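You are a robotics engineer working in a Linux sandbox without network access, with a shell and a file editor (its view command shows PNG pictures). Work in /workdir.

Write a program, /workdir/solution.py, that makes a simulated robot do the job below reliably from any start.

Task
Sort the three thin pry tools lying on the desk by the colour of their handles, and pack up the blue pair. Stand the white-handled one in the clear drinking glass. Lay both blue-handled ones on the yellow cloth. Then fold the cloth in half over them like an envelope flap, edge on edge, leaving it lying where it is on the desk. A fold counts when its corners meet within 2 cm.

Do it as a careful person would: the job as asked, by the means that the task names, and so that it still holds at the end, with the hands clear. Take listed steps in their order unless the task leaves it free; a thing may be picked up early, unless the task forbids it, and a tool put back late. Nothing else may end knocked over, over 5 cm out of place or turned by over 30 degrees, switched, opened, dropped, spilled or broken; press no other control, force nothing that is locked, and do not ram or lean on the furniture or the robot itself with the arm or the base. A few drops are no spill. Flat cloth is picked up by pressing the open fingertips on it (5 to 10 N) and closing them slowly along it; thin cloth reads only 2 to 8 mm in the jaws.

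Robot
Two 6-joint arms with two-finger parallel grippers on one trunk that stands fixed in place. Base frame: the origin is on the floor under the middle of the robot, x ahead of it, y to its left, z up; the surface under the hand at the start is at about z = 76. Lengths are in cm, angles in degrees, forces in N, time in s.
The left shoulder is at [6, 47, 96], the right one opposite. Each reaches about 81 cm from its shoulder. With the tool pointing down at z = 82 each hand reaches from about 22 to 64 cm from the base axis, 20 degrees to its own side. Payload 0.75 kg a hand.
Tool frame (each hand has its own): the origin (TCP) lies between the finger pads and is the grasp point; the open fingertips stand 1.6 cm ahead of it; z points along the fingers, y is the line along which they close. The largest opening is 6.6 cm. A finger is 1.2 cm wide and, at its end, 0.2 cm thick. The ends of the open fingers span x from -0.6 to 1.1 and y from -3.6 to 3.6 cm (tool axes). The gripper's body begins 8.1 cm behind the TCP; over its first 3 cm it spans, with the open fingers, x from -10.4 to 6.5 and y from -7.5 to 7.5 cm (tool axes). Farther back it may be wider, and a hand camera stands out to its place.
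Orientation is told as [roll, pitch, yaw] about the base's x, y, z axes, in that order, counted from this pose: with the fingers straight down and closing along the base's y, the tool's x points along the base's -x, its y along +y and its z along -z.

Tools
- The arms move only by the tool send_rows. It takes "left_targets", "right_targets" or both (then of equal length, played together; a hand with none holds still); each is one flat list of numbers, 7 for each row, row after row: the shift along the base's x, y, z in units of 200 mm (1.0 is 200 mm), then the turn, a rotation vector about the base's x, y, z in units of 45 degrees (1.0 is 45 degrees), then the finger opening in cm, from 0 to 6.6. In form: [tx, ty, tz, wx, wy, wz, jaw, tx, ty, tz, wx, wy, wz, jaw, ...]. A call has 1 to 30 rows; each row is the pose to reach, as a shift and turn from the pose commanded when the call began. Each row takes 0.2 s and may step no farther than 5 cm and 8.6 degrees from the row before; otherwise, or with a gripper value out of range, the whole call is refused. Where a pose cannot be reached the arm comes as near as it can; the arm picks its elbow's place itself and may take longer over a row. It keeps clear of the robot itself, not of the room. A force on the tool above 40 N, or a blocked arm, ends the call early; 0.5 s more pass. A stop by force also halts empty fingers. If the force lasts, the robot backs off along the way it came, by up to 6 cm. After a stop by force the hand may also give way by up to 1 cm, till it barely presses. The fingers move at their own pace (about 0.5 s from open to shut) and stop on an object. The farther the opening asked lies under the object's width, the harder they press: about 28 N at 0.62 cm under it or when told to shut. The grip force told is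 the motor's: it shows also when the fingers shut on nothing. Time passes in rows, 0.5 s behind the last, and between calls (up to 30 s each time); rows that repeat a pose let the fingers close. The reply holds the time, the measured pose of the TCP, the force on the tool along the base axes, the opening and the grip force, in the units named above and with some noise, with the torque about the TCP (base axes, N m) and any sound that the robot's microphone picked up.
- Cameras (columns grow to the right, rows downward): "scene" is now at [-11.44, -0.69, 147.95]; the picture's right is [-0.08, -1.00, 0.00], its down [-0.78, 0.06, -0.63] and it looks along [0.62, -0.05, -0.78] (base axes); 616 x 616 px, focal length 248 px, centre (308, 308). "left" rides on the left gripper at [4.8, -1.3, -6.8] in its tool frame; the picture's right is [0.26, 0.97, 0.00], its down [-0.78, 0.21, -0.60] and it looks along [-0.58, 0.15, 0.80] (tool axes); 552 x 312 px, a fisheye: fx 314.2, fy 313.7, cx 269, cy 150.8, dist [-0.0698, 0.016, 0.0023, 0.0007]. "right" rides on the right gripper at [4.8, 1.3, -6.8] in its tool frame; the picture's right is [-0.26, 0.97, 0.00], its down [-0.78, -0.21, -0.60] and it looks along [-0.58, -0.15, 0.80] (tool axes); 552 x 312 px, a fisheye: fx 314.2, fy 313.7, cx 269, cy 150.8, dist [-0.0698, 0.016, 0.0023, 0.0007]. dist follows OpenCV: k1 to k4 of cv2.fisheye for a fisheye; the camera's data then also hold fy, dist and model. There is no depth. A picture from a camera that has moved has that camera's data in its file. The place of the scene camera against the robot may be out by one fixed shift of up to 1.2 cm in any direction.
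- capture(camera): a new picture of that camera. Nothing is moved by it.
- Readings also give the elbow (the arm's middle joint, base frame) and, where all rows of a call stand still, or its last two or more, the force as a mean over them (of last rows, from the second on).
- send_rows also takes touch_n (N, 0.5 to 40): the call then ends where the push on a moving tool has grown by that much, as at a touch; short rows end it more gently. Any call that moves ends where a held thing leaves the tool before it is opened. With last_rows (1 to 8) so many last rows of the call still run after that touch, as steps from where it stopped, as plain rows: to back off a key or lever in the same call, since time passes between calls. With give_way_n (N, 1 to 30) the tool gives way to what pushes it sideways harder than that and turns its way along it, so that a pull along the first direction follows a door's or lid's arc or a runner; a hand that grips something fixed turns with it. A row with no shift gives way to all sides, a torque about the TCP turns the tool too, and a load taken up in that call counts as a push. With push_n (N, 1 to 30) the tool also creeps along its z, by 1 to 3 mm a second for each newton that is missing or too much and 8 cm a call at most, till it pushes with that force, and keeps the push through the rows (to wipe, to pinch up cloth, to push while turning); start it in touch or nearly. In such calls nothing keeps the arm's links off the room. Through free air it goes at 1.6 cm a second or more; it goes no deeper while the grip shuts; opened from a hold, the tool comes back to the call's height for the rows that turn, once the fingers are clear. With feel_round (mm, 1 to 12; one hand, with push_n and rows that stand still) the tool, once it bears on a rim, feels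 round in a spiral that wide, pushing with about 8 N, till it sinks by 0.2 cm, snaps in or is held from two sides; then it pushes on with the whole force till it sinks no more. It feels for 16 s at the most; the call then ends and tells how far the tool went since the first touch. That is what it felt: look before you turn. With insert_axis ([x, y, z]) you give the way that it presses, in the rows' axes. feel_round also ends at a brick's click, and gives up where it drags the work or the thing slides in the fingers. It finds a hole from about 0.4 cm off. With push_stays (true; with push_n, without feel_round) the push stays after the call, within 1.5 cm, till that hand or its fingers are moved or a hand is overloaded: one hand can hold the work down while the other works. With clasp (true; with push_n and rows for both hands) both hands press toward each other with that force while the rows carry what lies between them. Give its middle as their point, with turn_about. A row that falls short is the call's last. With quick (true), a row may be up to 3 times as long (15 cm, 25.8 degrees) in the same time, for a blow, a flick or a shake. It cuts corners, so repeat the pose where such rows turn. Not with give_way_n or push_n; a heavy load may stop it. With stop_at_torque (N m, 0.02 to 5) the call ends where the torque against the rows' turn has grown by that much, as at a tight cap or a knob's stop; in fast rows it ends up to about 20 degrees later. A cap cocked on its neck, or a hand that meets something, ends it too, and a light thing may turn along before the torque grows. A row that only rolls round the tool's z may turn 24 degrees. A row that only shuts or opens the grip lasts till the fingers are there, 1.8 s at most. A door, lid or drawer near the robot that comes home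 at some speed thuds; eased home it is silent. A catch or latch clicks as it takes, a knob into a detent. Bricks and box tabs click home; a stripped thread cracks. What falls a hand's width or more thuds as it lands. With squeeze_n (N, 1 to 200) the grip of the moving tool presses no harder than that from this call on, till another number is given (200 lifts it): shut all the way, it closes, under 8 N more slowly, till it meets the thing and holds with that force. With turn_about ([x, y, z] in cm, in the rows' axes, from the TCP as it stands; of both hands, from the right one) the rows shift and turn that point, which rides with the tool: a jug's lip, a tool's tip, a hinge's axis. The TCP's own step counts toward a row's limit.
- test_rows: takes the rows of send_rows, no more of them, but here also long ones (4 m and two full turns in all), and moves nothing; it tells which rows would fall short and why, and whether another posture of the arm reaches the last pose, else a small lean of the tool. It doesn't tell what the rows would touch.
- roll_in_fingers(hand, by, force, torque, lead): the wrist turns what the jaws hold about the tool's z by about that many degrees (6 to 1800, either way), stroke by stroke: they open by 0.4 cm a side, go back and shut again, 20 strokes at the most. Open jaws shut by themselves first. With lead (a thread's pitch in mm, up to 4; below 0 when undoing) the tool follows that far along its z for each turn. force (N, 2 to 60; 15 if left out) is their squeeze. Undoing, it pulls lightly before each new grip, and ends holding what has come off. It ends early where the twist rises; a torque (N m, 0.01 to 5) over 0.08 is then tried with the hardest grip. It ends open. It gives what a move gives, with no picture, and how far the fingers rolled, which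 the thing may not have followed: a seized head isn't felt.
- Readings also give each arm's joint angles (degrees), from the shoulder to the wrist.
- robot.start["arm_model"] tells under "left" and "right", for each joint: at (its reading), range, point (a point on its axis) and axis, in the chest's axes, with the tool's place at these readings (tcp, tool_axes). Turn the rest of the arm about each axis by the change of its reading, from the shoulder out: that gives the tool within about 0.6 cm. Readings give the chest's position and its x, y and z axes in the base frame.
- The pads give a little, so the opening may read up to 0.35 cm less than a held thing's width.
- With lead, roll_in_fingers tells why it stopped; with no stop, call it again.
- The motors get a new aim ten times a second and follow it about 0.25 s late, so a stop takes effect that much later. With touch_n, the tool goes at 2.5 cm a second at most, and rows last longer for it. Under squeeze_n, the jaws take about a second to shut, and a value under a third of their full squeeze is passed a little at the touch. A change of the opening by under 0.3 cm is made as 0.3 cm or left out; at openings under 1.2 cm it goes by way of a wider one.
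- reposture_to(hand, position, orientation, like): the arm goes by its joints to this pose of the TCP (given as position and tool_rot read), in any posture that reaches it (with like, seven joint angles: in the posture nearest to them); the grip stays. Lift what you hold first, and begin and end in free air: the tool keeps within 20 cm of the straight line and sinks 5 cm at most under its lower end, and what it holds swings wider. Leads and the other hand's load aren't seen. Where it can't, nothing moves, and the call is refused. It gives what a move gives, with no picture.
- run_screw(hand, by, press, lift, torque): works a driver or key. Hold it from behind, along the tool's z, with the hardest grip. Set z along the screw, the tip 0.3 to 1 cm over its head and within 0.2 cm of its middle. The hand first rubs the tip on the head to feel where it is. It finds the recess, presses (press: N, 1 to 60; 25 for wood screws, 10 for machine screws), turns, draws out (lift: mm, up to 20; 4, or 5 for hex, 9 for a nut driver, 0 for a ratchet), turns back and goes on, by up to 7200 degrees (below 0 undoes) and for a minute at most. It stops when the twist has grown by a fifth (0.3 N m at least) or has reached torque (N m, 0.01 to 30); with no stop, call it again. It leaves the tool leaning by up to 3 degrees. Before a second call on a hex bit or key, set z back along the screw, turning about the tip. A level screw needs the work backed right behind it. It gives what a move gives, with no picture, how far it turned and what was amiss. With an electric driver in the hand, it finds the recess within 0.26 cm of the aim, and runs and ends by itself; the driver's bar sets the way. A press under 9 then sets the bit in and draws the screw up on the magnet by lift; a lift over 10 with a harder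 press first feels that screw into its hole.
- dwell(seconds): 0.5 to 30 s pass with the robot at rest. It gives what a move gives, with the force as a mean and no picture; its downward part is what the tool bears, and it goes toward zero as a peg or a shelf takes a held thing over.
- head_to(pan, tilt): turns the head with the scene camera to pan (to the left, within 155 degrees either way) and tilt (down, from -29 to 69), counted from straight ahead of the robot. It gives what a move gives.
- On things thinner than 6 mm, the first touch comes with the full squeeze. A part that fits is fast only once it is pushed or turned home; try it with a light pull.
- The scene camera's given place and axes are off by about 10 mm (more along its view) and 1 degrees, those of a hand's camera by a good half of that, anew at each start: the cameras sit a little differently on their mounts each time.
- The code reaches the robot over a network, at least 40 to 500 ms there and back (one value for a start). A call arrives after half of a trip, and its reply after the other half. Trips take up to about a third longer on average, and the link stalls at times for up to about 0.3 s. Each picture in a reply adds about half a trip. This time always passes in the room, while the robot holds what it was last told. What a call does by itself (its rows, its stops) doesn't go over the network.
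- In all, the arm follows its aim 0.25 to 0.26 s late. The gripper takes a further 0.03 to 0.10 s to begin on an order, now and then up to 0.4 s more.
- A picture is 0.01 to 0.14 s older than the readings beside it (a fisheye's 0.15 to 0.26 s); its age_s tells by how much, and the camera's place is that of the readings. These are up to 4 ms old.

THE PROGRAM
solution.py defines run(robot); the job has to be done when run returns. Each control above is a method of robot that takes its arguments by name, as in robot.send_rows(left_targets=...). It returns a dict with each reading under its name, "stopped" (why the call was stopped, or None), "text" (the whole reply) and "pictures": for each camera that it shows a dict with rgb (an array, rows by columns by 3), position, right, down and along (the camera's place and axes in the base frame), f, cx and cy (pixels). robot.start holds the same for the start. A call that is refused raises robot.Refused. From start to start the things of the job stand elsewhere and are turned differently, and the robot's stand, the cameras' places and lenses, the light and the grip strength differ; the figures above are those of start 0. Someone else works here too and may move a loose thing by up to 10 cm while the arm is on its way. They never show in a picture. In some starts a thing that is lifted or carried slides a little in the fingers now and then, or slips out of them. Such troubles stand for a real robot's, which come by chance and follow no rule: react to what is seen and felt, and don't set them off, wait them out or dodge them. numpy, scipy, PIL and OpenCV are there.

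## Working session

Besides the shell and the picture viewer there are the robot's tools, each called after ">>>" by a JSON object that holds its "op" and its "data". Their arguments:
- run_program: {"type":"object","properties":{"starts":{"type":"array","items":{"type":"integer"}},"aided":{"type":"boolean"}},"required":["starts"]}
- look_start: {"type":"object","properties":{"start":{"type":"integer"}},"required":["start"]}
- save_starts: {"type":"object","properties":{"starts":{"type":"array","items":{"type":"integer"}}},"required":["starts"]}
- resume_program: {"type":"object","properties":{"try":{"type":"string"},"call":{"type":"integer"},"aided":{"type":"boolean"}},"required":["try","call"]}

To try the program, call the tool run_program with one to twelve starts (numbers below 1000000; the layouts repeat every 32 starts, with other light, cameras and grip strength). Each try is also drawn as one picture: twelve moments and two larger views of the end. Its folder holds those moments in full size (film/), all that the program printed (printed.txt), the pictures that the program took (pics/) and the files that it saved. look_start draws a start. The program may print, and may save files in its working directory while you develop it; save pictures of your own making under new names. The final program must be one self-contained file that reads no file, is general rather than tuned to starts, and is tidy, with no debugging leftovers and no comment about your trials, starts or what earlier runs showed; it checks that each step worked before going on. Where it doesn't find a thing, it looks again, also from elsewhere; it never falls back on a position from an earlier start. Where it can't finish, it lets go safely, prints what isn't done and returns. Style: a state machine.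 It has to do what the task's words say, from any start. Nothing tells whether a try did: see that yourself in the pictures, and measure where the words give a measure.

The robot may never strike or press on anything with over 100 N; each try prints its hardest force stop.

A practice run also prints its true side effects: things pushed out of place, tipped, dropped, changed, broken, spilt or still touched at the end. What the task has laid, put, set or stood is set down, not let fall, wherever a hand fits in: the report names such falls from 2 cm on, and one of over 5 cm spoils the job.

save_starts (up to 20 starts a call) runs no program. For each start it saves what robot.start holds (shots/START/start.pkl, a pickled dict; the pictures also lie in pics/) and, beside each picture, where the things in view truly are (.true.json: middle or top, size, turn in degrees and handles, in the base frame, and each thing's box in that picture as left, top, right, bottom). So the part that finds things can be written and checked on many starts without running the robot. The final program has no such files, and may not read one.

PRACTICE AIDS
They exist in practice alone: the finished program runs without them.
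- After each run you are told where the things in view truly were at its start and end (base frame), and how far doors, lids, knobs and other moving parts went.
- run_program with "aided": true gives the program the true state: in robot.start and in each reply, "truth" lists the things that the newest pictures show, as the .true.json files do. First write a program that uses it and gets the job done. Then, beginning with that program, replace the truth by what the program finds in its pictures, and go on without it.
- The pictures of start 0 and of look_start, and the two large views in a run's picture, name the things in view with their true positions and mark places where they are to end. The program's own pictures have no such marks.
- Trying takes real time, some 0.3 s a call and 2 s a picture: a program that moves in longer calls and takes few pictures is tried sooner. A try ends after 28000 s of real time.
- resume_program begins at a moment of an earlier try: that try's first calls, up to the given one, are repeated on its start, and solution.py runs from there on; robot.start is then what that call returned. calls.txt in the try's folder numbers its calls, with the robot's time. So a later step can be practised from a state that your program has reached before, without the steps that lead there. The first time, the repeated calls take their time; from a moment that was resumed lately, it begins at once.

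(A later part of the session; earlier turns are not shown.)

>>> {"op": "run_program", "data": {"starts": [2035,2036,2037,2038,2039,2040,2041,2042,2043,2044,2045,2046], "aided": false}}

```text
start 2035: the program ran to its end; ended at 344 s after 308 calls; force stops 0; side effects: none; picture: runs/083_start2035/film.png
truly, at the start (base frame, cm): pry tool middle [30.3, 24.0, 76.4], turned -90.0 degrees; beaker top [46.0, 24.5, 77.2], turned -146.0 degrees; pry tool middle [30.3, 19.0, 76.4], turned -90.0 degrees; microfibre cloth middle [40.3, -7.3, 76.3], its own corners [[23.8, 9.7, 76.3], [23.5, -22.7, 76.4], [55.8, -23.5, 76.5], [56.0, 8.7, 76.7]], 100% lying open; pry tool middle [30.3, 14.0, 76.4], turned -90.0 degrees; right desk area top [40.2, -7.2, 76.0], turned -90.0 degrees; rinsing glass middle [46.0, 24.5, 80.6], turned -146.0 degrees; coin button middle [67.9, 27.0, 87.5], slid to -0.0 (shut 0.0, open 0.3); joystick middle [66.9, 14.8, 89.3], turned to -0.0 degrees (shut 0.0, open -12.0); nippers handle middle [60.3, 46.7, 76.7], turned to -0.0 degrees (shut 0.0, open 14.0); blue nippers middle [63.2, 45.8, 76.7], turned -129.0 degrees; circuit board middle [65.9, 39.8, 76.9], turned -38.0 degrees; video plug middle [69.1, 42.5, 76.8], turned -38.0 degrees; start button middle [64.6, 7.4, 81.1], slid to -0.0 (shut 0.0, open 0.3); screen link lead middle [78.6, 31.4, 98.8]; board power plug middle [70.2, 40.9, 76.7], turned -38.0 degrees
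truly, at the end (base frame, cm): pry tool middle [46.2, 25.6, 82.6], turned 168.0 degrees; beaker top [46.0, 24.5, 77.2], turned -146.0 degrees; microfibre cloth middle [32.2, -6.9, 76.7], its own corners [[24.0, 9.5, 76.3], [24.7, -22.7, 76.4], [24.6, -22.6, 77.3], [24.1, 9.3, 77.0]], 52% lying open; right desk area top [40.2, -7.2, 76.0], turned -90.0 degrees; rinsing glass middle [46.0, 24.5, 80.6], turned -146.0 degrees; task lamp switch middle [54.6, -26.2, 78.8], slid to 0.0 (shut 0.0, open 0.7); joystick middle [66.9, 14.8, 89.3], turned to -0.0 degrees (shut 0.0, open -12.0); blue nippers middle [63.2, 45.8, 76.7], turned -129.0 degrees; circuit board middle [65.9, 39.8, 76.9], turned -38.0 degrees
truly, parts that move: coin button slides from 0 (shut) to 3 (open) mm: -0 at the start, -0 to -0 on the way, -0 at the end; joystick turns from 0 (shut) to -12 (open) degrees: -0 at the start, -0 to -0 on the way, -0 at the end; nippers handle turns from 0 (shut) to 14 (open) degrees: -0 at the start, -0 to -0 on the way, -0 at the end; start button slides from 0 (shut) to 3 (open) mm: -0 at the start, -0 to -0 on the way, -0 at the end; select button slides from 0 (shut) to 3 (open) mm: -0 at the start, -0 to -0 on the way, -0 at the end; b button slides from 0 (shut) to 3 (open) mm: -0 at the start, -0 to -0 on the way, -0 at the end; a button slides from 0 (shut) to 3 (open) mm: -0 at the start, -0 to -0 on the way, -0 at the end; arcade control panel turns from 0 (shut) to 75 (open) degrees: -0 at the start, -0 to -0 on the way, -0 at the end
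Done.

start 2036: the program ran to its end; ended at 383 s after 328 calls; force stops 0; side effects: none; picture: runs/083_start2036/film.png
truly, at the start (base frame, cm): pry tool middle [30.3, 24.0, 76.4], turned -90.0 degrees; beaker top [46.4, 17.3, 77.2], turned 1.0 degrees; pry tool middle [30.3, 19.0, 76.4], turned -90.0 degrees; microfibre cloth middle [40.3, -7.3, 76.3], its own corners [[23.8, 9.7, 76.3], [23.5, -22.7, 76.4], [55.8, -23.5, 76.5], [56.0, 8.7, 76.7]], 100% lying open; pry tool middle [30.3, 14.0, 76.4], turned -90.0 degrees; right desk area top [40.2, -7.2, 76.0], turned -90.0 degrees; rinsing glass middle [46.4, 17.3, 80.6], turned 1.0 degrees; coin button middle [67.9, 27.0, 87.5], slid to -0.0 (shut 0.0, open 0.3); task lamp switch middle [54.6, -26.2, 78.8], slid to 0.0 (shut 0.0, open 0.7); joystick middle [66.9, 14.8, 89.3], turned to -0.0 degrees (shut 0.0, open -12.0); nippers handle middle [60.3, 46.7, 76.7], turned to -0.0 degrees (shut 0.0, open 14.0); select button middle [67.5, 2.4, 81.1], slid to -0.0 (shut 0.0, open 0.3); blue nippers middle [63.2, 45.8, 76.7], turned -129.0 degrees; circuit board middle [65.9, 39.8, 76.9], turned -38.0 degrees; screen link lead middle [78.6, 31.4, 98.8]; b button middle [72.7, 3.9, 85.8], slid to -0.0 (shut 0.0, open 0.3)
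truly, at the end (base frame, cm): pry tool middle [47.2, 18.2, 82.6], turned 129.0 degrees; beaker top [46.4, 17.3, 77.2], turned 1.0 degrees; microfibre cloth middle [32.3, -6.6, 76.7], its own corners [[24.4, 9.8, 76.3], [24.4, -22.6, 76.5], [24.3, -21.9, 77.3], [24.6, 9.9, 77.0]], 51% lying open; right desk area top [40.2, -7.2, 76.0], turned -90.0 degrees; rinsing glass middle [46.4, 17.3, 80.6], turned 1.0 degrees; task lamp switch middle [54.6, -26.2, 78.8], slid to 0.0 (shut 0.0, open 0.7); joystick middle [66.9, 14.8, 89.3], turned to -0.0 degrees (shut 0.0, open -12.0); blue nippers middle [63.2, 45.8, 76.7], turned -129.0 degrees; circuit board middle [65.9, 39.8, 76.9], turned -38.0 degrees
truly, parts that move: coin button slides from 0 (shut) to 3 (open) mm: -0 at the start, -0 to -0 on the way, -0 at the end; task lamp switch slides from 0 (shut) to 7 (open) mm: 0 at the start, 0 to 0 on the way, 0 at the end; joystick turns from 0 (shut) to -12 (open) degrees: -0 at the start, -0 to -0 on the way, -0 at the end; nippers handle turns from 0 (shut) to 14 (open) degrees: -0 at the start, -0 to -0 on the way, -0 at the end; select button slides from 0 (shut) to 3 (open) mm: -0 at the start, -0 to -0 on the way, -0 at the end; b button slides from 0 (shut) to 3 (open) mm: -0 at the start, -0 to -0 on the way, -0 at the end; arcade control panel turns from 0 (shut) to 75 (open) degrees: -0 at the start, -0 to -0 on the way, -0 at the end; a button slides from 0 (shut) to 3 (open) mm: -0 at the start, -0 to -0 on the way, -0 at the end
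pick_white: the white tool is not where it was
Done.

start 2037: the program ran to its end; ended at 361 s after 333 calls; force stops 0; side effects: none; picture: runs/083_start2037/film.png
truly, at the start (base frame, cm): pry tool middle [30.3, 24.0, 76.4], turned -90.0 degrees; pry tool middle [30.3, 19.0, 76.4], turned -90.0 degrees; microfibre cloth middle [40.3, -7.3, 76.3], its own corners [[23.8, 9.7, 76.3], [23.5, -22.7, 76.4], [55.8, -23.5, 76.5], [56.0, 8.8, 76.7]], 100% lying open; pry tool middle [30.3, 14.0, 76.4], turned -90.0 degrees; right desk area top [40.2, -7.2, 76.0], turned -90.0 degrees; rinsing glass middle [49.1, 15.3, 80.6], turned -165.0 degrees; joystick middle [66.9, 14.8, 89.3], turned to -0.0 degrees (shut 0.0, open -12.0); coin button middle [67.9, 27.0, 87.5], slid to -0.0 (shut 0.0, open 0.3); start button middle [64.6, 7.4, 81.1], slid to -0.0 (shut 0.0, open 0.3); task lamp switch middle [54.6, -26.2, 78.8], slid to 0.0 (shut 0.0, open 0.7); nippers handle middle [60.3, 46.7, 76.7], turned to -0.0 degrees (shut 0.0, open 14.0); circuit board middle [65.9, 39.8, 76.9], turned -38.0 degrees
truly, at the end (base frame, cm): pry tool middle [49.8, 16.3, 82.6], turned -106.0 degrees; microfibre cloth middle [32.1, -6.7, 76.7], its own corners [[23.6, 9.3, 76.3], [24.8, -22.9, 76.5], [24.8, -22.4, 77.3], [23.5, 9.3, 76.9]], 51% lying open; right desk area top [40.2, -7.2, 76.0], turned -90.0 degrees; rinsing glass middle [49.1, 15.3, 80.6], turned -165.0 degrees; task lamp switch middle [54.6, -26.2, 78.8], slid to 0.0 (shut 0.0, open 0.7); joystick middle [66.9, 14.8, 89.3], turned to -0.0 degrees (shut 0.0, open -12.0); monitor power button middle [73.3, -39.6, 100.6], slid to -0.0 (shut 0.0, open 0.2); blue nippers middle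 [63.2, 45.8, 76.7], turned -129.0 degrees; circuit board middle [65.9, 39.8, 76.9], turned -38.0 degrees
truly, parts that move: joystick turns from 0 (shut) to -12 (open) degrees: -0 at the start, -0 to -0 on the way, -0 at the end; coin button slides from 0 (shut) to 3 (open) mm: -0 at the start, -0 to -0 on the way, -0 at the end; start button slides from 0 (shut) to 3 (open) mm: -0 at the start, -0 to -0 on the way, -0 at the end; task lamp switch slides from 0 (shut) to 7 (open) mm: 0 at the start, 0 to 0 on the way, 0 at the end; nippers handle turns from 0 (shut) to 14 (open) degrees: -0 at the start, -0 to -0 on the way, -0 at the end; wall lamp button slides from 0 (shut) to 3 (open) mm: -0 at the start, -0 to -0 on the way, -0 at the end; select button slides from 0 (shut) to 3 (open) mm: -0 at the start, -0 to -0 on the way, -0 at the end; b button slides from 0 (shut) to 3 (open) mm: -0 at the start, -0 to -0 on the way, -0 at the end
Done.

start 2038: the program ran to its end; ended at 367 s after 310 calls; force stops 0; side effects: none; picture: runs/083_start2038/film.png
truly, at the start (base frame, cm): pry tool middle [30.3, 24.0, 76.4], turned -90.0 degrees; beaker top [44.7, 23.5, 77.2], turned 86.0 degrees; pry tool middle [30.3, 19.0, 76.4], turned -90.0 degrees; microfibre cloth middle [40.3, -7.3, 76.3], its own corners [[23.8, 9.7, 76.3], [23.5, -22.7, 76.4], [55.8, -23.5, 76.5], [56.0, 8.7, 76.7]], 100% lying open; pry tool middle [30.3, 14.0, 76.4], turned -90.0 degrees; right desk area top [40.2, -7.2, 76.0], turned -90.0 degrees; rinsing glass middle [44.7, 23.5, 80.6], turned 86.0 degrees; coin button middle [67.9, 27.0, 87.5], slid to -0.0 (shut 0.0, open 0.3); joystick middle [66.9, 14.8, 89.3], turned to -0.0 degrees (shut 0.0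, open -12.0); nippers handle middle [60.3, 46.7, 76.7], turned to -0.0 degrees (shut 0.0, open 14.0); circuit board middle [65.9, 39.8, 76.9], turned -38.0 degrees; blue nippers middle [63.2, 45.8, 76.7], turned -129.0 degrees; screen link lead middle [78.6, 31.4, 98.8]; start button middle [64.6, 7.4, 81.1], slid to -0.0 (shut 0.0, open 0.3); video plug middle [69.1, 42.5, 76.8], turned -38.0 degrees; arcade control panel middle [72.1, 8.9, 85.3], turned to -0.0 degrees (shut 0.0, open 75.0)
truly, at the end (base frame, cm): pry tool middle [44.4, 24.6, 82.6], turned 17.0 degrees; beaker top [44.7, 23.5, 77.2], turned 86.0 degrees; microfibre cloth middle [32.0, -6.4, 76.7], its own corners [[24.9, 10.5, 76.3], [23.4, -21.7, 76.4], [23.1, -21.5, 77.2], [25.3, 10.4, 77.0]], 52% lying open; right desk area top [40.2, -7.2, 76.0], turned -90.0 degrees; rinsing glass middle [44.7, 23.5, 80.6], turned 86.0 degrees; task lamp switch middle [54.6, -26.2, 78.8], slid to 0.0 (shut 0.0, open 0.7); joystick middle [66.9, 14.8, 89.3], turned to -0.0 degrees (shut 0.0, open -12.0); nippers handle middle [60.3, 46.7, 76.7], turned to -0.0 degrees (shut 0.0, open 14.0); monitor power button middle [73.3, -39.6, 100.6], slid to -0.0 (shut 0.0, open 0.2); blue nippers middle [63.2, 45.8, 76.7], turned -129.0 degrees; circuit board middle [65.9, 39.8, 76.9], turned -38.0 degrees
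truly, parts that move: coin button slides from 0 (shut) to 3 (open) mm: -0 at the start, -0 to -0 on the way, -0 at the end; joystick turns from 0 (shut) to -12 (open) degrees: -0 at the start, -0 to -0 on the way, -0 at the end; nippers handle turns from 0 (shut) to 14 (open) degrees: -0 at the start, -0 to -0 on the way, -0 at the end; start button slides from 0 (shut) to 3 (open) mm: -0 at the start, -0 to -0 on the way, -0 at the end; arcade control panel turns from 0 (shut) to 75 (open) degrees: -0 at the start, -0 to -0 on the way, -0 at the end; wall lamp button slides from 0 (shut) to 3 (open) mm: -0 at the start, -0 to -0 on the way, -0 at the end; select button slides from 0 (shut) to 3 (open) mm: -0 at the start, -0 to -0 on the way, -0 at the end; b button slides from 0 (shut) to 3 (open) mm: -0 at the start, -0 to -0 on the way, -0 at the end
pick_blue: the blue tool is not where it was
Done.

start 2039: the program ran to its end; ended at 461 s after 321 calls; force stops 0; side effects: none; picture: runs/083_start2039/film.png
truly, at the start (base frame, cm): pry tool middle [30.3, 24.0, 76.4], turned -90.0 degrees; beaker top [47.7, 22.4, 77.2], turned -5.0 degrees; pry tool middle [30.3, 19.0, 76.4], turned -90.0 degrees; microfibre cloth middle [40.3, -7.3, 76.3], its own corners [[23.8, 9.7, 76.3], [23.5, -22.7, 76.4], [55.8, -23.5, 76.5], [56.0, 8.8, 76.7]], 100% lying open; pry tool middle [30.3, 14.0, 76.4], turned -90.0 degrees; right desk area top [40.2, -7.2, 76.0], turned -90.0 degrees; rinsing glass middle [47.7, 22.4, 80.6], turned -5.0 degrees; task lamp switch middle [54.6, -26.2, 78.8], slid to 0.0 (shut 0.0, open 0.7); start button middle [64.6, 7.4, 81.1], slid to -0.0 (shut 0.0, open 0.3); joystick middle [66.9, 14.8, 89.3],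 turned to -0.0 degrees (shut 0.0, open -12.0); select button middle [67.5, 2.5, 81.1], slid to -0.0 (shut 0.0, open 0.3); coin button middle [67.9, 27.0, 87.5], slid to -0.0 (shut 0.0, open 0.3); b button middle [72.7, 3.9, 85.8], slid to -0.0 (shut 0.0, open 0.3); arcade control panel middle [72.1, 8.9, 85.3], turned to -0.0 degrees (shut 0.0, open 75.0); a button middle [74.9, 0.8, 86.0], slid to -0.0 (shut 0.0, open 0.3); r button middle [76.2, -2.8, 85.6], slid to -0.0 (shut 0.0, open 0.3)
truly, at the end (base frame, cm): pry tool middle [47.9, 23.6, 82.6], turned -117.0 degrees; beaker top [47.7, 22.4, 77.2], turned -5.0 degrees; microfibre cloth middle [32.4, -6.8, 76.7], its own corners [[24.1, 9.4, 76.3], [25.0, -22.9, 76.5], [25.1, -22.5, 77.2], [24.1, 9.4, 76.9]], 51% lying open; right desk area top [40.2, -7.2, 76.0], turned -90.0 degrees; rinsing glass middle [47.7, 22.4, 80.6], turned -5.0 degrees; task lamp switch middle [54.6, -26.2, 78.8], slid to 0.0 (shut 0.0, open 0.7); joystick middle [66.9, 14.8, 89.3], turned to -0.0 degrees (shut 0.0, open -12.0); wall lamp button middle [63.0, -61.1, 98.2], slid to -0.0 (shut 0.0, open 0.3); blue nippers middle [63.2, 45.8, 76.7], turned -129.0 degrees; circuit board middle [65.9, 39.8, 76.9], turned -38.0 degrees
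truly, parts that move: task lamp switch slides from 0 (shut) to 7 (open) mm: 0 at the start, 0 to 0 on the way, 0 at the end; start button slides from 0 (shut) to 3 (open) mm: -0 at the start, -0 to -0 on the way, -0 at the end; joystick turns from 0 (shut) to -12 (open) degrees: -0 at the start, -0 to -0 on the way, -0 at the end; select button slides from 0 (shut) to 3 (open) mm: -0 at the start, -0 to -0 on the way, -0 at the end; coin button slides from 0 (shut) to 3 (open) mm: -0 at the start, -0 to -0 on the way, -0 at the end; b button slides from 0 (shut) to 3 (open) mm: -0 at the start, -0 to -0 on the way, -0 at the end; arcade control panel turns from 0 (shut) to 75 (open) degrees: -0 at the start, -0 to -0 on the way, -0 at the end; a button slides from 0 (shut) to 3 (open) mm: -0 at the start, -0 to -0 on the way, -0 at the end
pick_white: the white tool is not where it was
Done.

start 2040: the program ran to its end; ended at 386 s after 292 calls; force stops 0; side effects: none; picture: runs/083_start2040/film.png
truly, at the start (base frame, cm): pry tool middle [30.3, 24.0, 76.4], turned -90.0 degrees; beaker top [45.1, 17.7, 77.2], turned 13.0 degrees; pry tool middle [30.3, 19.0, 76.4], turned -90.0 degrees; microfibre cloth middle [40.3, -7.3, 76.3], its own corners [[23.8, 9.7, 76.3], [23.5, -22.7, 76.4], [55.8, -23.5, 76.5], [56.0, 8.8, 76.7]], 100% lying open; pry tool middle [30.3, 14.0, 76.4], turned -90.0 degrees; right desk area top [40.2, -7.2, 76.0], turned -90.0 degrees; rinsing glass middle [45.1, 17.7, 80.6], turned 13.0 degrees; coin button middle [67.9, 27.0, 87.5], slid to -0.0 (shut 0.0, open 0.3); joystick middle [66.9, 14.8, 89.3], turned to -0.0 degrees (shut 0.0, open -12.0); start button middle [64.6, 7.4, 81.1], slid to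 -0.0 (shut 0.0, open 0.3); task lamp switch middle [54.6, -26.2, 78.8], slid to 0.0 (shut 0.0, open 0.7); nippers handle middle [60.3, 46.7, 76.7], turned to -0.0 degrees (shut 0.0, open 14.0); screen link lead middle [78.6, 31.4, 98.8]; circuit board middle [65.9, 39.8, 76.9], turned -38.0 degrees; blue nippers middle [63.2, 45.8, 76.7], turned -129.0 degrees; arcade control panel middle [72.1, 8.9, 85.3], turned to -0.0 degrees (shut 0.0, open 75.0)
truly, at the end (base frame, cm): pry tool middle [45.4, 18.9, 82.6], turned 15.0 degrees; beaker top [45.1, 17.7, 77.2], turned 13.0 degrees; microfibre cloth middle [32.5, -6.6, 76.7], its own corners [[24.7, 9.8, 76.3], [24.9, -22.5, 76.5], [24.8, -22.3, 77.1], [24.2, 9.6, 77.1]], 52% lying open; right desk area top [40.2, -7.2, 76.0], turned -90.0 degrees; rinsing glass middle [45.1, 17.7, 80.6], turned 13.0 degrees; task lamp switch middle [54.6, -26.2, 78.8], slid to 0.0 (shut 0.0, open 0.7); joystick middle [66.9, 14.8, 89.3], turned to -0.0 degrees (shut 0.0, open -12.0); wall lamp button middle [63.0, -61.1, 98.2], slid to -0.0 (shut 0.0, open 0.3); blue nippers middle [63.2, 45.8, 76.7], turned -129.0 degrees; circuit board middle [65.9, 39.8, 76.9], turned -38.0 degrees
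truly, parts that move: coin button slides from 0 (shut) to 3 (open) mm: -0 at the start, -0 to -0 on the way, -0 at the end; joystick turns from 0 (shut) to -12 (open) degrees: -0 at the start, -0 to -0 on the way, -0 at the end; start button slides from 0 (shut) to 3 (open) mm: -0 at the start, -0 to -0 on the way, -0 at the end; task lamp switch slides from 0 (shut) to 7 (open) mm: 0 at the start, 0 to 0 on the way, 0 at the end; nippers handle turns from 0 (shut) to 14 (open) degrees: -0 at the start, -0 to -0 on the way, -0 at the end; arcade control panel turns from 0 (shut) to 75 (open) degrees: -0 at the start, -0 to -0 on the way, -0 at the end; wall lamp button slides from 0 (shut) to 3 (open) mm: -0 at the start, -0 to -0 on the way, -0 at the end; select button slides from 0 (shut) to 3 (open) mm: -0 at the start, -0 to -0 on the way, -0 at the end
Done.

start 2041: the program ran to its end; ended at 331 s after 299 calls; force stops 0; side effects: none; picture: runs/083_start2041/film.png
truly, at the start (base frame, cm): pry tool middle [30.3, 19.0, 76.4], turned -90.0 degrees; beaker top [45.1, 19.9, 77.2], turned 154.0 degrees; pry tool middle [30.3, 14.0, 76.4], turned -90.0 degrees; microfibre cloth middle [40.3, -12.3, 76.3], its own corners [[23.8, 4.7, 76.3], [23.5, -27.7, 76.4], [55.8, -28.5, 76.5], [56.0, 3.8, 76.7]], 100% lying open; pry tool middle [30.3, 9.0, 76.4], turned -90.0 degrees; right desk area top [40.2, -12.2, 76.0], turned -90.0 degrees; rinsing glass middle [45.1, 19.9, 80.6], turned 154.0 degrees; joystick middle [66.9, 9.8, 89.3], turned to -0.0 degrees (shut 0.0, open -12.0); coin button middle [67.9, 22.0, 87.5], slid to -0.0 (shut 0.0, open 0.3); start button middle [64.6, 2.4, 81.1], slid to -0.0 (shut 0.0, open 0.3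); arcade control panel middle [72.1, 3.9, 85.3], turned to -0.0 degrees (shut 0.0, open 75.0); circuit board middle [65.9, 34.8, 76.9], turned -38.0 degrees; nippers handle middle [60.3, 41.7, 76.7], turned to -0.0 degrees (shut 0.0, open 14.0); select button middle [67.5, -2.5, 81.1], slid to -0.0 (shut 0.0, open 0.3); blue nippers middle [63.2, 40.8, 76.7], turned -129.0 degrees; screen link lead middle [78.6, 26.4, 98.8]
truly, at the end (base frame, cm): pry tool middle [45.7, 20.9, 82.6], turned 167.0 degrees; beaker top [45.1, 19.9, 77.2], turned 154.0 degrees; microfibre cloth middle [32.3, -11.5, 76.7], its own corners [[24.4, 4.9, 76.3], [24.6, -27.5, 76.5], [24.4, -26.8, 77.4], [24.5, 5.0, 77.3]], 51% lying open; right desk area top [40.2, -12.2, 76.0], turned -90.0 degrees; rinsing glass middle [45.1, 19.9, 80.6], turned 154.0 degrees; task lamp switch middle [54.6, -31.2, 78.8], slid to 0.0 (shut 0.0, open 0.7); nippers handle middle [60.3, 41.7, 76.7], turned to -0.0 degrees (shut 0.0, open 14.0); blue nippers middle [63.2, 40.8, 76.7], turned -129.0 degrees; monitor power button middle [73.3, -44.6, 100.6], slid to -0.0 (shut 0.0, open 0.2); circuit board middle [65.9, 34.8, 76.9], turned -38.0 degrees; joystick middle [66.9, 9.8, 89.3], turned to -0.0 degrees (shut 0.0, open -12.0)
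truly, parts that move: joystick turns from 0 (shut) to -12 (open) degrees: -0 at the start, -0 to -0 on the way, -0 at the end; coin button slides from 0 (shut) to 3 (open) mm: -0 at the start, -0 to -0 on the way, -0 at the end; start button slides from 0 (shut) to 3 (open) mm: -0 at the start, -0 to -0 on the way, -0 at the end; arcade control panel turns from 0 (shut) to 75 (open) degrees: -0 at the start, -0 to -0 on the way, -0 at the end; nippers handle turns from 0 (shut) to 14 (open) degrees: -0 at the start, -0 to -0 on the way, -0 at the end; select button slides from 0 (shut) to 3 (open) mm: -0 at the start, -0 to -0 on the way, -0 at the end; task lamp switch slides from 0 (shut) to 7 (open) mm: 0 at the start, 0 to 0 on the way, 0 at the end; b button slides from 0 (shut) to 3 (open) mm: -0 at the start, -0 to -0 on the way, -0 at the end
Done.

start 2042: the program ran to its end; ended at 453 s after 321 calls; force stops 0; side effects: none; picture: runs/083_start2042/film.png
truly, at the start (base frame, cm): pry tool middle [30.3, 24.0, 76.4], turned -90.0 degrees; beaker top [43.9, 16.2, 77.2], turned 167.0 degrees; pry tool middle [30.3, 19.0, 76.4], turned -90.0 degrees; microfibre cloth middle [40.3, -7.3, 76.3], its own corners [[23.8, 9.7, 76.3], [23.5, -22.7, 76.4], [55.8, -23.5, 76.5], [56.0, 8.7, 76.7]], 100% lying open; pry tool middle [30.3, 14.0, 76.4], turned -90.0 degrees; right desk area top [40.2, -7.2, 76.0], turned -90.0 degrees; rinsing glass middle [43.9, 16.2, 80.6], turned 167.0 degrees; coin button middle [67.9, 27.0, 87.5], slid to -0.0 (shut 0.0, open 0.3); joystick middle [66.9, 14.8, 89.3], turned to -0.0 degrees (shut 0.0, open -12.0); nippers handle middle [60.3, 46.7, 76.7], turned to -0.0 degrees (shut 0.0, open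 14.0); blue nippers middle [63.2, 45.8, 76.7], turned -129.0 degrees; circuit board middle [65.9, 39.8, 76.9], turned -38.0 degrees; screen link lead middle [78.6, 31.4, 98.8]; video plug middle [69.1, 42.5, 76.8], turned -38.0 degrees; board power plug middle [70.2, 40.9, 76.7], turned -38.0 degrees; select button middle [67.5, 2.4, 81.1], slid to -0.0 (shut 0.0, open 0.3)
truly, at the end (base frame, cm): pry tool middle [44.3, 17.3, 82.6], turned 72.0 degrees; beaker top [43.9, 16.2, 77.2], turned 167.0 degrees; microfibre cloth middle [32.5, -6.5, 76.7], its own corners [[24.7, 9.9, 76.3], [24.7, -22.4, 76.5], [24.9, -22.2, 77.4], [24.6, 9.7, 77.3]], 51% lying open; right desk area top [40.2, -7.2, 76.0], turned -90.0 degrees; rinsing glass middle [43.9, 16.2, 80.6], turned 167.0 degrees; task lamp switch middle [54.6, -26.2, 78.8], slid to 0.0 (shut 0.0, open 0.7); joystick middle [66.9, 14.8, 89.3], turned to -0.0 degrees (shut 0.0, open -12.0); wall lamp button middle [63.0, -61.2, 98.2], slid to -0.0 (shut 0.0, open 0.3); blue nippers middle [63.2, 45.8, 76.7], turned -129.0 degrees; circuit board middle [65.9, 39.8, 76.9], turned -38.0 degrees
truly, parts that move: coin button slides from 0 (shut) to 3 (open) mm: -0 at the start, -0 to -0 on the way, -0 at the end; joystick turns from 0 (shut) to -12 (open) degrees: -0 at the start, -0 to -0 on the way, -0 at the end; nippers handle turns from 0 (shut) to 14 (open) degrees: -0 at the start, -0 to -0 on the way, -0 at the end; select button slides from 0 (shut) to 3 (open) mm: -0 at the start, -0 to -0 on the way, -0 at the end; b button slides from 0 (shut) to 3 (open) mm: -0 at the start, -0 to -0 on the way, -0 at the end; wall lamp button slides from 0 (shut) to 3 (open) mm: -0 at the start, -0 to -0 on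 the way, -0 at the end; a button slides from 0 (shut) to 3 (open) mm: -0 at the start, -0 to -0 on the way, -0 at the end; r button slides from 0 (shut) to 3 (open) mm: -0 at the start, -0 to -0 on the way, -0 at the end
pick_blue: the blue tool is not where it was
Done.

start 2043: the program ran to its end; ended at 441 s after 330 calls; force stops 0; side effects: none; picture: runs/083_start2043/film.png
truly, at the start (base frame, cm): pry tool middle [30.3, 24.0, 76.4], turned -90.0 degrees; beaker top [45.4, 27.8, 77.2], turned 95.0 degrees; pry tool middle [30.3, 19.0, 76.4], turned -90.0 degrees; microfibre cloth middle [40.3, -7.3, 76.3], its own corners [[23.8, 9.7, 76.3], [23.5, -22.7, 76.4], [55.8, -23.5, 76.5], [56.0, 8.7, 76.7]], 100% lying open; pry tool middle [30.3, 14.0, 76.4], turned -90.0 degrees; right desk area top [40.2, -7.2, 76.0], turned -90.0 degrees; rinsing glass middle [45.4, 27.8, 80.6], turned 95.0 degrees; coin button middle [67.9, 27.0, 87.5], slid to -0.0 (shut 0.0, open 0.3); nippers handle middle [60.3, 46.7, 76.7], turned to -0.0 degrees (shut 0.0, open 14.0); blue nippers middle [63.2, 45.8, 76.7], turned -129.0 degrees; circuit board middle [65.9, 39.8, 76.9], turned -38.0 degrees; joystick middle [66.9, 14.8, 89.3], turned to -0.0 degrees (shut 0.0, open -12.0); screen link lead middle [78.6, 31.4, 98.8]; video plug middle [69.1, 42.5, 76.8], turned -38.0 degrees; board power plug middle [70.2, 40.9, 76.7], turned -38.0 degrees; barrel plug middle [71.9, 36.7, 76.7], turned -139.0 degrees
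truly, at the end (base frame, cm): pry tool middle [45.0, 29.0, 82.6], turned 102.0 degrees; microfibre cloth middle [32.8, -6.9, 76.7], its own corners [[24.5, 9.5, 76.3], [25.1, -22.8, 76.5], [25.0, -22.2, 77.4], [24.7, 9.1, 77.1]], 51% lying open; right desk area top [40.2, -7.2, 76.0], turned -90.0 degrees; rinsing glass middle [45.4, 27.8, 80.6], turned 95.0 degrees; task lamp switch middle [54.6, -26.2, 78.8], slid to 0.0 (shut 0.0, open 0.7); joystick middle [66.9, 14.8, 89.3], turned to -0.0 degrees (shut 0.0, open -12.0); nippers handle middle [60.3, 46.7, 76.7], turned to -0.0 degrees (shut 0.0, open 14.0); blue nippers middle [63.2, 45.8, 76.7], turned -129.0 degrees; circuit board middle [65.9, 39.8, 76.9], turned -38.0 degrees
truly, parts that move: coin button slides from 0 (shut) to 3 (open) mm: -0 at the start, -0 to -0 on the way, -0 at the end; nippers handle turns from 0 (shut) to 14 (open) degrees: -0 at the start, -0 to -0 on the way, -0 at the end; joystick turns from 0 (shut) to -12 (open) degrees: -0 at the start, -0 to -0 on the way, -0 at the end; start button slides from 0 (shut) to 3 (open) mm: -0 at the start, -0 to -0 on the way, -0 at the end; select button slides from 0 (shut) to 3 (open) mm: -0 at the start, -0 to -0 on the way, -0 at the end; b button slides from 0 (shut) to 3 (open) mm: -0 at the start, -0 to -0 on the way, -0 at the end; a button slides from 0 (shut) to 3 (open) mm: -0 at the start, -0 to -0 on the way, -0 at the end; wall lamp button slides from 0 (shut) to 3 (open) mm: -0 at the start, -0 to -0 on the way, -0 at the end
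Done.

start 2044: the program ran to its end; ended at 346 s after 313 calls; force stops 0; side effects: none; picture: runs/083_start2044/film.png
truly, at the start (base frame, cm): pry tool middle [30.3, 24.0, 76.4], turned -90.0 degrees; beaker top [48.1, 23.3, 77.2], turned 142.0 degrees; pry tool middle [30.3, 19.0, 76.4], turned -90.0 degrees; microfibre cloth middle [40.3, -7.3, 76.3], its own corners [[23.8, 9.7, 76.3], [23.5, -22.7, 76.4], [55.8, -23.5, 76.5], [56.0, 8.7, 76.7]], 100% lying open; pry tool middle [30.3, 14.0, 76.4], turned -90.0 degrees; right desk area top [40.2, -7.2, 76.0], turned -90.0 degrees; rinsing glass middle [48.1, 23.3, 80.6], turned 142.0 degrees; joystick middle [66.9, 14.8, 89.3], turned to -0.0 degrees (shut 0.0, open -12.0); coin button middle [67.9, 27.0, 87.5], slid to -0.0 (shut 0.0, open 0.3); start button middle [64.6, 7.4, 81.1], slid to -0.0 (shut 0.0, open 0.3); arcade control panel middle [72.1, 8.9, 85.3], turned to -0.0 degrees (shut 0.0, open 75.0); select button middle [67.5, 2.4, 81.1], slid to -0.0 (shut 0.0, open 0.3); circuit board middle [65.9, 39.8, 76.9], turned -38.0 degrees; nippers handle middle [60.3, 46.7, 76.7], turned to -0.0 degrees (shut 0.0, open 14.0); b button middle [72.7, 3.9, 85.8], slid to -0.0 (shut 0.0, open 0.3); screen link lead middle [78.6, 31.4, 98.8]
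truly, at the end (base frame, cm): pry tool middle [47.8, 24.7, 82.7], turned 144.0 degrees; beaker top [48.1, 23.3, 77.2], turned 142.0 degrees; microfibre cloth middle [32.7, -7.0, 76.7], its own corners [[24.7, 9.7, 76.3], [24.6, -22.7, 76.4], [25.1, -22.8, 77.3], [24.9, 9.1, 77.1]], 52% lying open; right desk area top [40.2, -7.2, 76.0], turned -90.0 degrees; rinsing glass middle [48.1, 23.3, 80.6], turned 142.0 degrees; task lamp switch middle [54.6, -26.2, 78.8], slid to 0.0 (shut 0.0, open 0.7); joystick middle [66.9, 14.8, 89.3], turned to -0.0 degrees (shut 0.0, open -12.0); wall lamp button middle [63.0, -61.2, 98.2], slid to -0.0 (shut 0.0, open 0.3); blue nippers middle [63.2, 45.8, 76.7], turned -129.0 degrees; circuit board middle [65.9, 39.8, 76.9], turned -38.0 degrees
truly, parts that move: joystick turns from 0 (shut) to -12 (open) degrees: -0 at the start, -0 to -0 on the way, -0 at the end; coin button slides from 0 (shut) to 3 (open) mm: -0 at the start, -0 to -0 on the way, -0 at the end; start button slides from 0 (shut) to 3 (open) mm: -0 at the start, -0 to -0 on the way, -0 at the end; arcade control panel turns from 0 (shut) to 75 (open) degrees: -0 at the start, -0 to -0 on the way, -0 at the end; select button slides from 0 (shut) to 3 (open) mm: -0 at the start, -0 to -0 on the way, -0 at the end; nippers handle turns from 0 (shut) to 14 (open) degrees: -0 at the start, -0 to -0 on the way, -0 at the end; b button slides from 0 (shut) to 3 (open) mm: -0 at the start, -0 to -0 on the way, -0 at the end; wall lamp button slides from 0 (shut) to 3 (open) mm: -0 at the start, -0 to -0 on the way, -0 at the end
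pick_blue: the blue tool is not where it was
Done.

start 2045: the program ran to its end; ended at 351 s after 315 calls; force stops 0; side effects: none; picture: runs/083_start2045/film.png
truly, at the start (base frame, cm): pry tool middle [30.3, 24.0, 76.4], turned -90.0 degrees; beaker top [44.7, 23.9, 77.2], turned 164.0 degrees; pry tool middle [30.3, 19.0, 76.4], turned -90.0 degrees; microfibre cloth middle [40.3, -7.3, 76.3], its own corners [[23.8, 9.7, 76.3], [23.5, -22.7, 76.4], [55.8, -23.5, 76.5], [56.0, 8.8, 76.7]], 100% lying open; pry tool middle [30.3, 14.0, 76.4], turned -90.0 degrees; right desk area top [40.2, -7.2, 76.0], turned -90.0 degrees; rinsing glass middle [44.7, 23.9, 80.6], turned 164.0 degrees; task lamp switch middle [54.6, -26.2, 78.8], slid to 0.0 (shut 0.0, open 0.7); joystick middle [66.9, 14.8, 89.3], turned to -0.0 degrees (shut 0.0, open -12.0); coin button middle [67.9, 27.0, 87.5], slid to -0.0 (shut 0.0, open 0.3); select button middle [67.5, 2.5, 81.1], slid to -0.0 (shut 0.0, open 0.3); screen link lead middle [78.6, 31.4, 98.8]; b button middle [72.7, 3.9, 85.8], slid to -0.0 (shut 0.0, open 0.3)
truly, at the end (base frame, cm): pry tool middle [45.1, 25.1, 82.6], turned -144.0 degrees; beaker top [44.7, 23.9, 77.2], turned 164.0 degrees; microfibre cloth middle [32.0, -6.7, 76.7], its own corners [[24.5, 10.1, 76.3], [23.9, -22.2, 76.4], [23.8, -22.3, 77.4], [24.4, 9.6, 77.0]], 53% lying open; right desk area top [40.2, -7.2, 76.0], turned -90.0 degrees; rinsing glass middle [44.7, 23.9, 80.6], turned 164.0 degrees; task lamp switch middle [54.6, -26.2, 78.8], slid to 0.0 (shut 0.0, open 0.7); joystick middle [66.9, 14.8, 89.3], turned to -0.0 degrees (shut 0.0, open -12.0); nippers handle middle [60.3, 46.7, 76.7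], turned to -0.0 degrees (shut 0.0, open 14.0); monitor power button middle [73.3, -39.6, 100.6], slid to -0.0 (shut 0.0, open 0.2); wall lamp button middle [63.0, -61.1, 98.2], slid to -0.0 (shut 0.0, open 0.3); blue nippers middle [63.2, 45.8, 76.7], turned -129.0 degrees; circuit board middle [65.9, 39.8, 76.9], turned -38.0 degrees
truly, parts that move: task lamp switch slides from 0 (shut) to 7 (open) mm: 0 at the start, 0 to 0 on the way, 0 at the end; joystick turns from 0 (shut) to -12 (open) degrees: -0 at the start, -0 to -0 on the way, -0 at the end; coin button slides from 0 (shut) to 3 (open) mm: -0 at the start, -0 to -0 on the way, -0 at the end; select button slides from 0 (shut) to 3 (open) mm: -0 at the start, -0 to -0 on the way, -0 at the end; b button slides from 0 (shut) to 3 (open) mm: -0 at the start, -0 to -0 on the way, -0 at the end; nippers handle turns from 0 (shut) to 14 (open) degrees: -0 at the start, -0 to -0 on the way, -0 at the end; monitor power button slides from 0 (shut) to 2 (open) mm: -0 at the start, -0 to -0 on the way, -0 at the end; wall lamp button slides from 0 (shut) to 3 (open) mm: -0 at the start, -0 to -0 on the way, -0 at the end
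Done.

start 2046: the program ran to its end; ended at 414 s after 323 calls; force stops 0; side effects: none; picture: runs/083_start2046/film.png
truly, at the start (base frame, cm): pry tool middle [30.3, 24.0, 76.4], turned -90.0 degrees; pry tool middle [30.3, 19.0, 76.4], turned -90.0 degrees; microfibre cloth middle [40.3, -7.3, 76.3], its own corners [[23.8, 9.7, 76.3], [23.5, -22.7, 76.4], [55.8, -23.5, 76.5], [56.0, 8.7, 76.7]], 100% lying open; pry tool middle [30.3, 14.0, 76.4], turned -90.0 degrees; right desk area top [40.2, -7.2, 76.0], turned -90.0 degrees; rinsing glass middle [46.3, 25.8, 80.6], turned 41.0 degrees; joystick middle [66.9, 14.8, 89.3], turned to -0.0 degrees (shut 0.0, open -12.0); coin button middle [67.9, 27.0, 87.5], slid to -0.0 (shut 0.0, open 0.3); start button middle [64.6, 7.4, 81.1], slid to -0.0 (shut 0.0, open 0.3); arcade control panel middle [72.1, 8.9, 85.3], turned to -0.0 degrees (shut 0.0, open 75.0); task lamp switch middle [54.6, -26.2, 78.8], slid to 0.0 (shut 0.0, open 0.7); circuit board middle [65.9, 39.8, 76.9], turned -38.0 degrees; nippers handle middle [60.3, 46.7, 76.7], turned to -0.0 degrees (shut 0.0, open 14.0); select button middle [67.5, 2.4, 81.1], slid to -0.0 (shut 0.0, open 0.3); blue nippers middle [63.2, 45.8, 76.7], turned -129.0 degrees; screen link lead middle [78.6, 31.4, 98.8]
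truly, at the end (base frame, cm): pry tool middle [46.3, 27.0, 82.6], turned 151.0 degrees; beaker top [46.3, 25.8, 77.2], turned 41.0 degrees; microfibre cloth middle [31.8, -6.5, 76.7], its own corners [[23.4, 9.6, 76.3], [25.1, -22.6, 76.4], [24.7, -22.7, 77.3], [22.9, 9.3, 76.7]], 53% lying open; right desk area top [40.2, -7.2, 76.0], turned -90.0 degrees; rinsing glass middle [46.3, 25.8, 80.6], turned 41.0 degrees; joystick middle [66.9, 14.8, 89.3], turned to -0.0 degrees (shut 0.0, open -12.0); nippers handle middle [60.3, 46.7, 76.7], turned to -0.0 degrees (shut 0.0, open 14.0); blue nippers middle [63.2, 45.8, 76.7], turned -129.0 degrees; circuit board middle [65.9, 39.8, 76.9], turned -38.0 degrees
truly, parts that move: joystick turns from 0 (shut) to -12 (open) degrees: -0 at the start, -0 to -0 on the way, -0 at the end; coin button slides from 0 (shut) to 3 (open) mm: -0 at the start, -0 to -0 on the way, -0 at the end; start button slides from 0 (shut) to 3 (open) mm: -0 at the start, -0 to -0 on the way, -0 at the end; arcade control panel turns from 0 (shut) to 75 (open) degrees: -0 at the start, -0 to -0 on the way, -0 at the end; task lamp switch slides from 0 (shut) to 7 (open) mm: 0 at the start, 0 to 0 on the way, 0 at the end; nippers handle turns from 0 (shut) to 14 (open) degrees: -0 at the start, -0 to -0 on the way, -0 at the end; select button slides from 0 (shut) to 3 (open) mm: -0 at the start, -0 to -0 on the way, -0 at the end; b button slides from 0 (shut) to 3 (open) mm: -0 at the start, -0 to -0 on the way, -0 at the end
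Done.
```

```bash
cd /workdir && cmp solution.py dev/solution_083.py && echo SAME && wc -l solution.py && grep -n -i -E "truth|open\(|pickle|imwrite|\.save\(|debug|trial|start [0-9]" solution.py | head; ls -d */ | head -20
```

```text
SAME
1322 solution.py
__pycache__/
dev/
pics/
runs/
shots/
start0/
```

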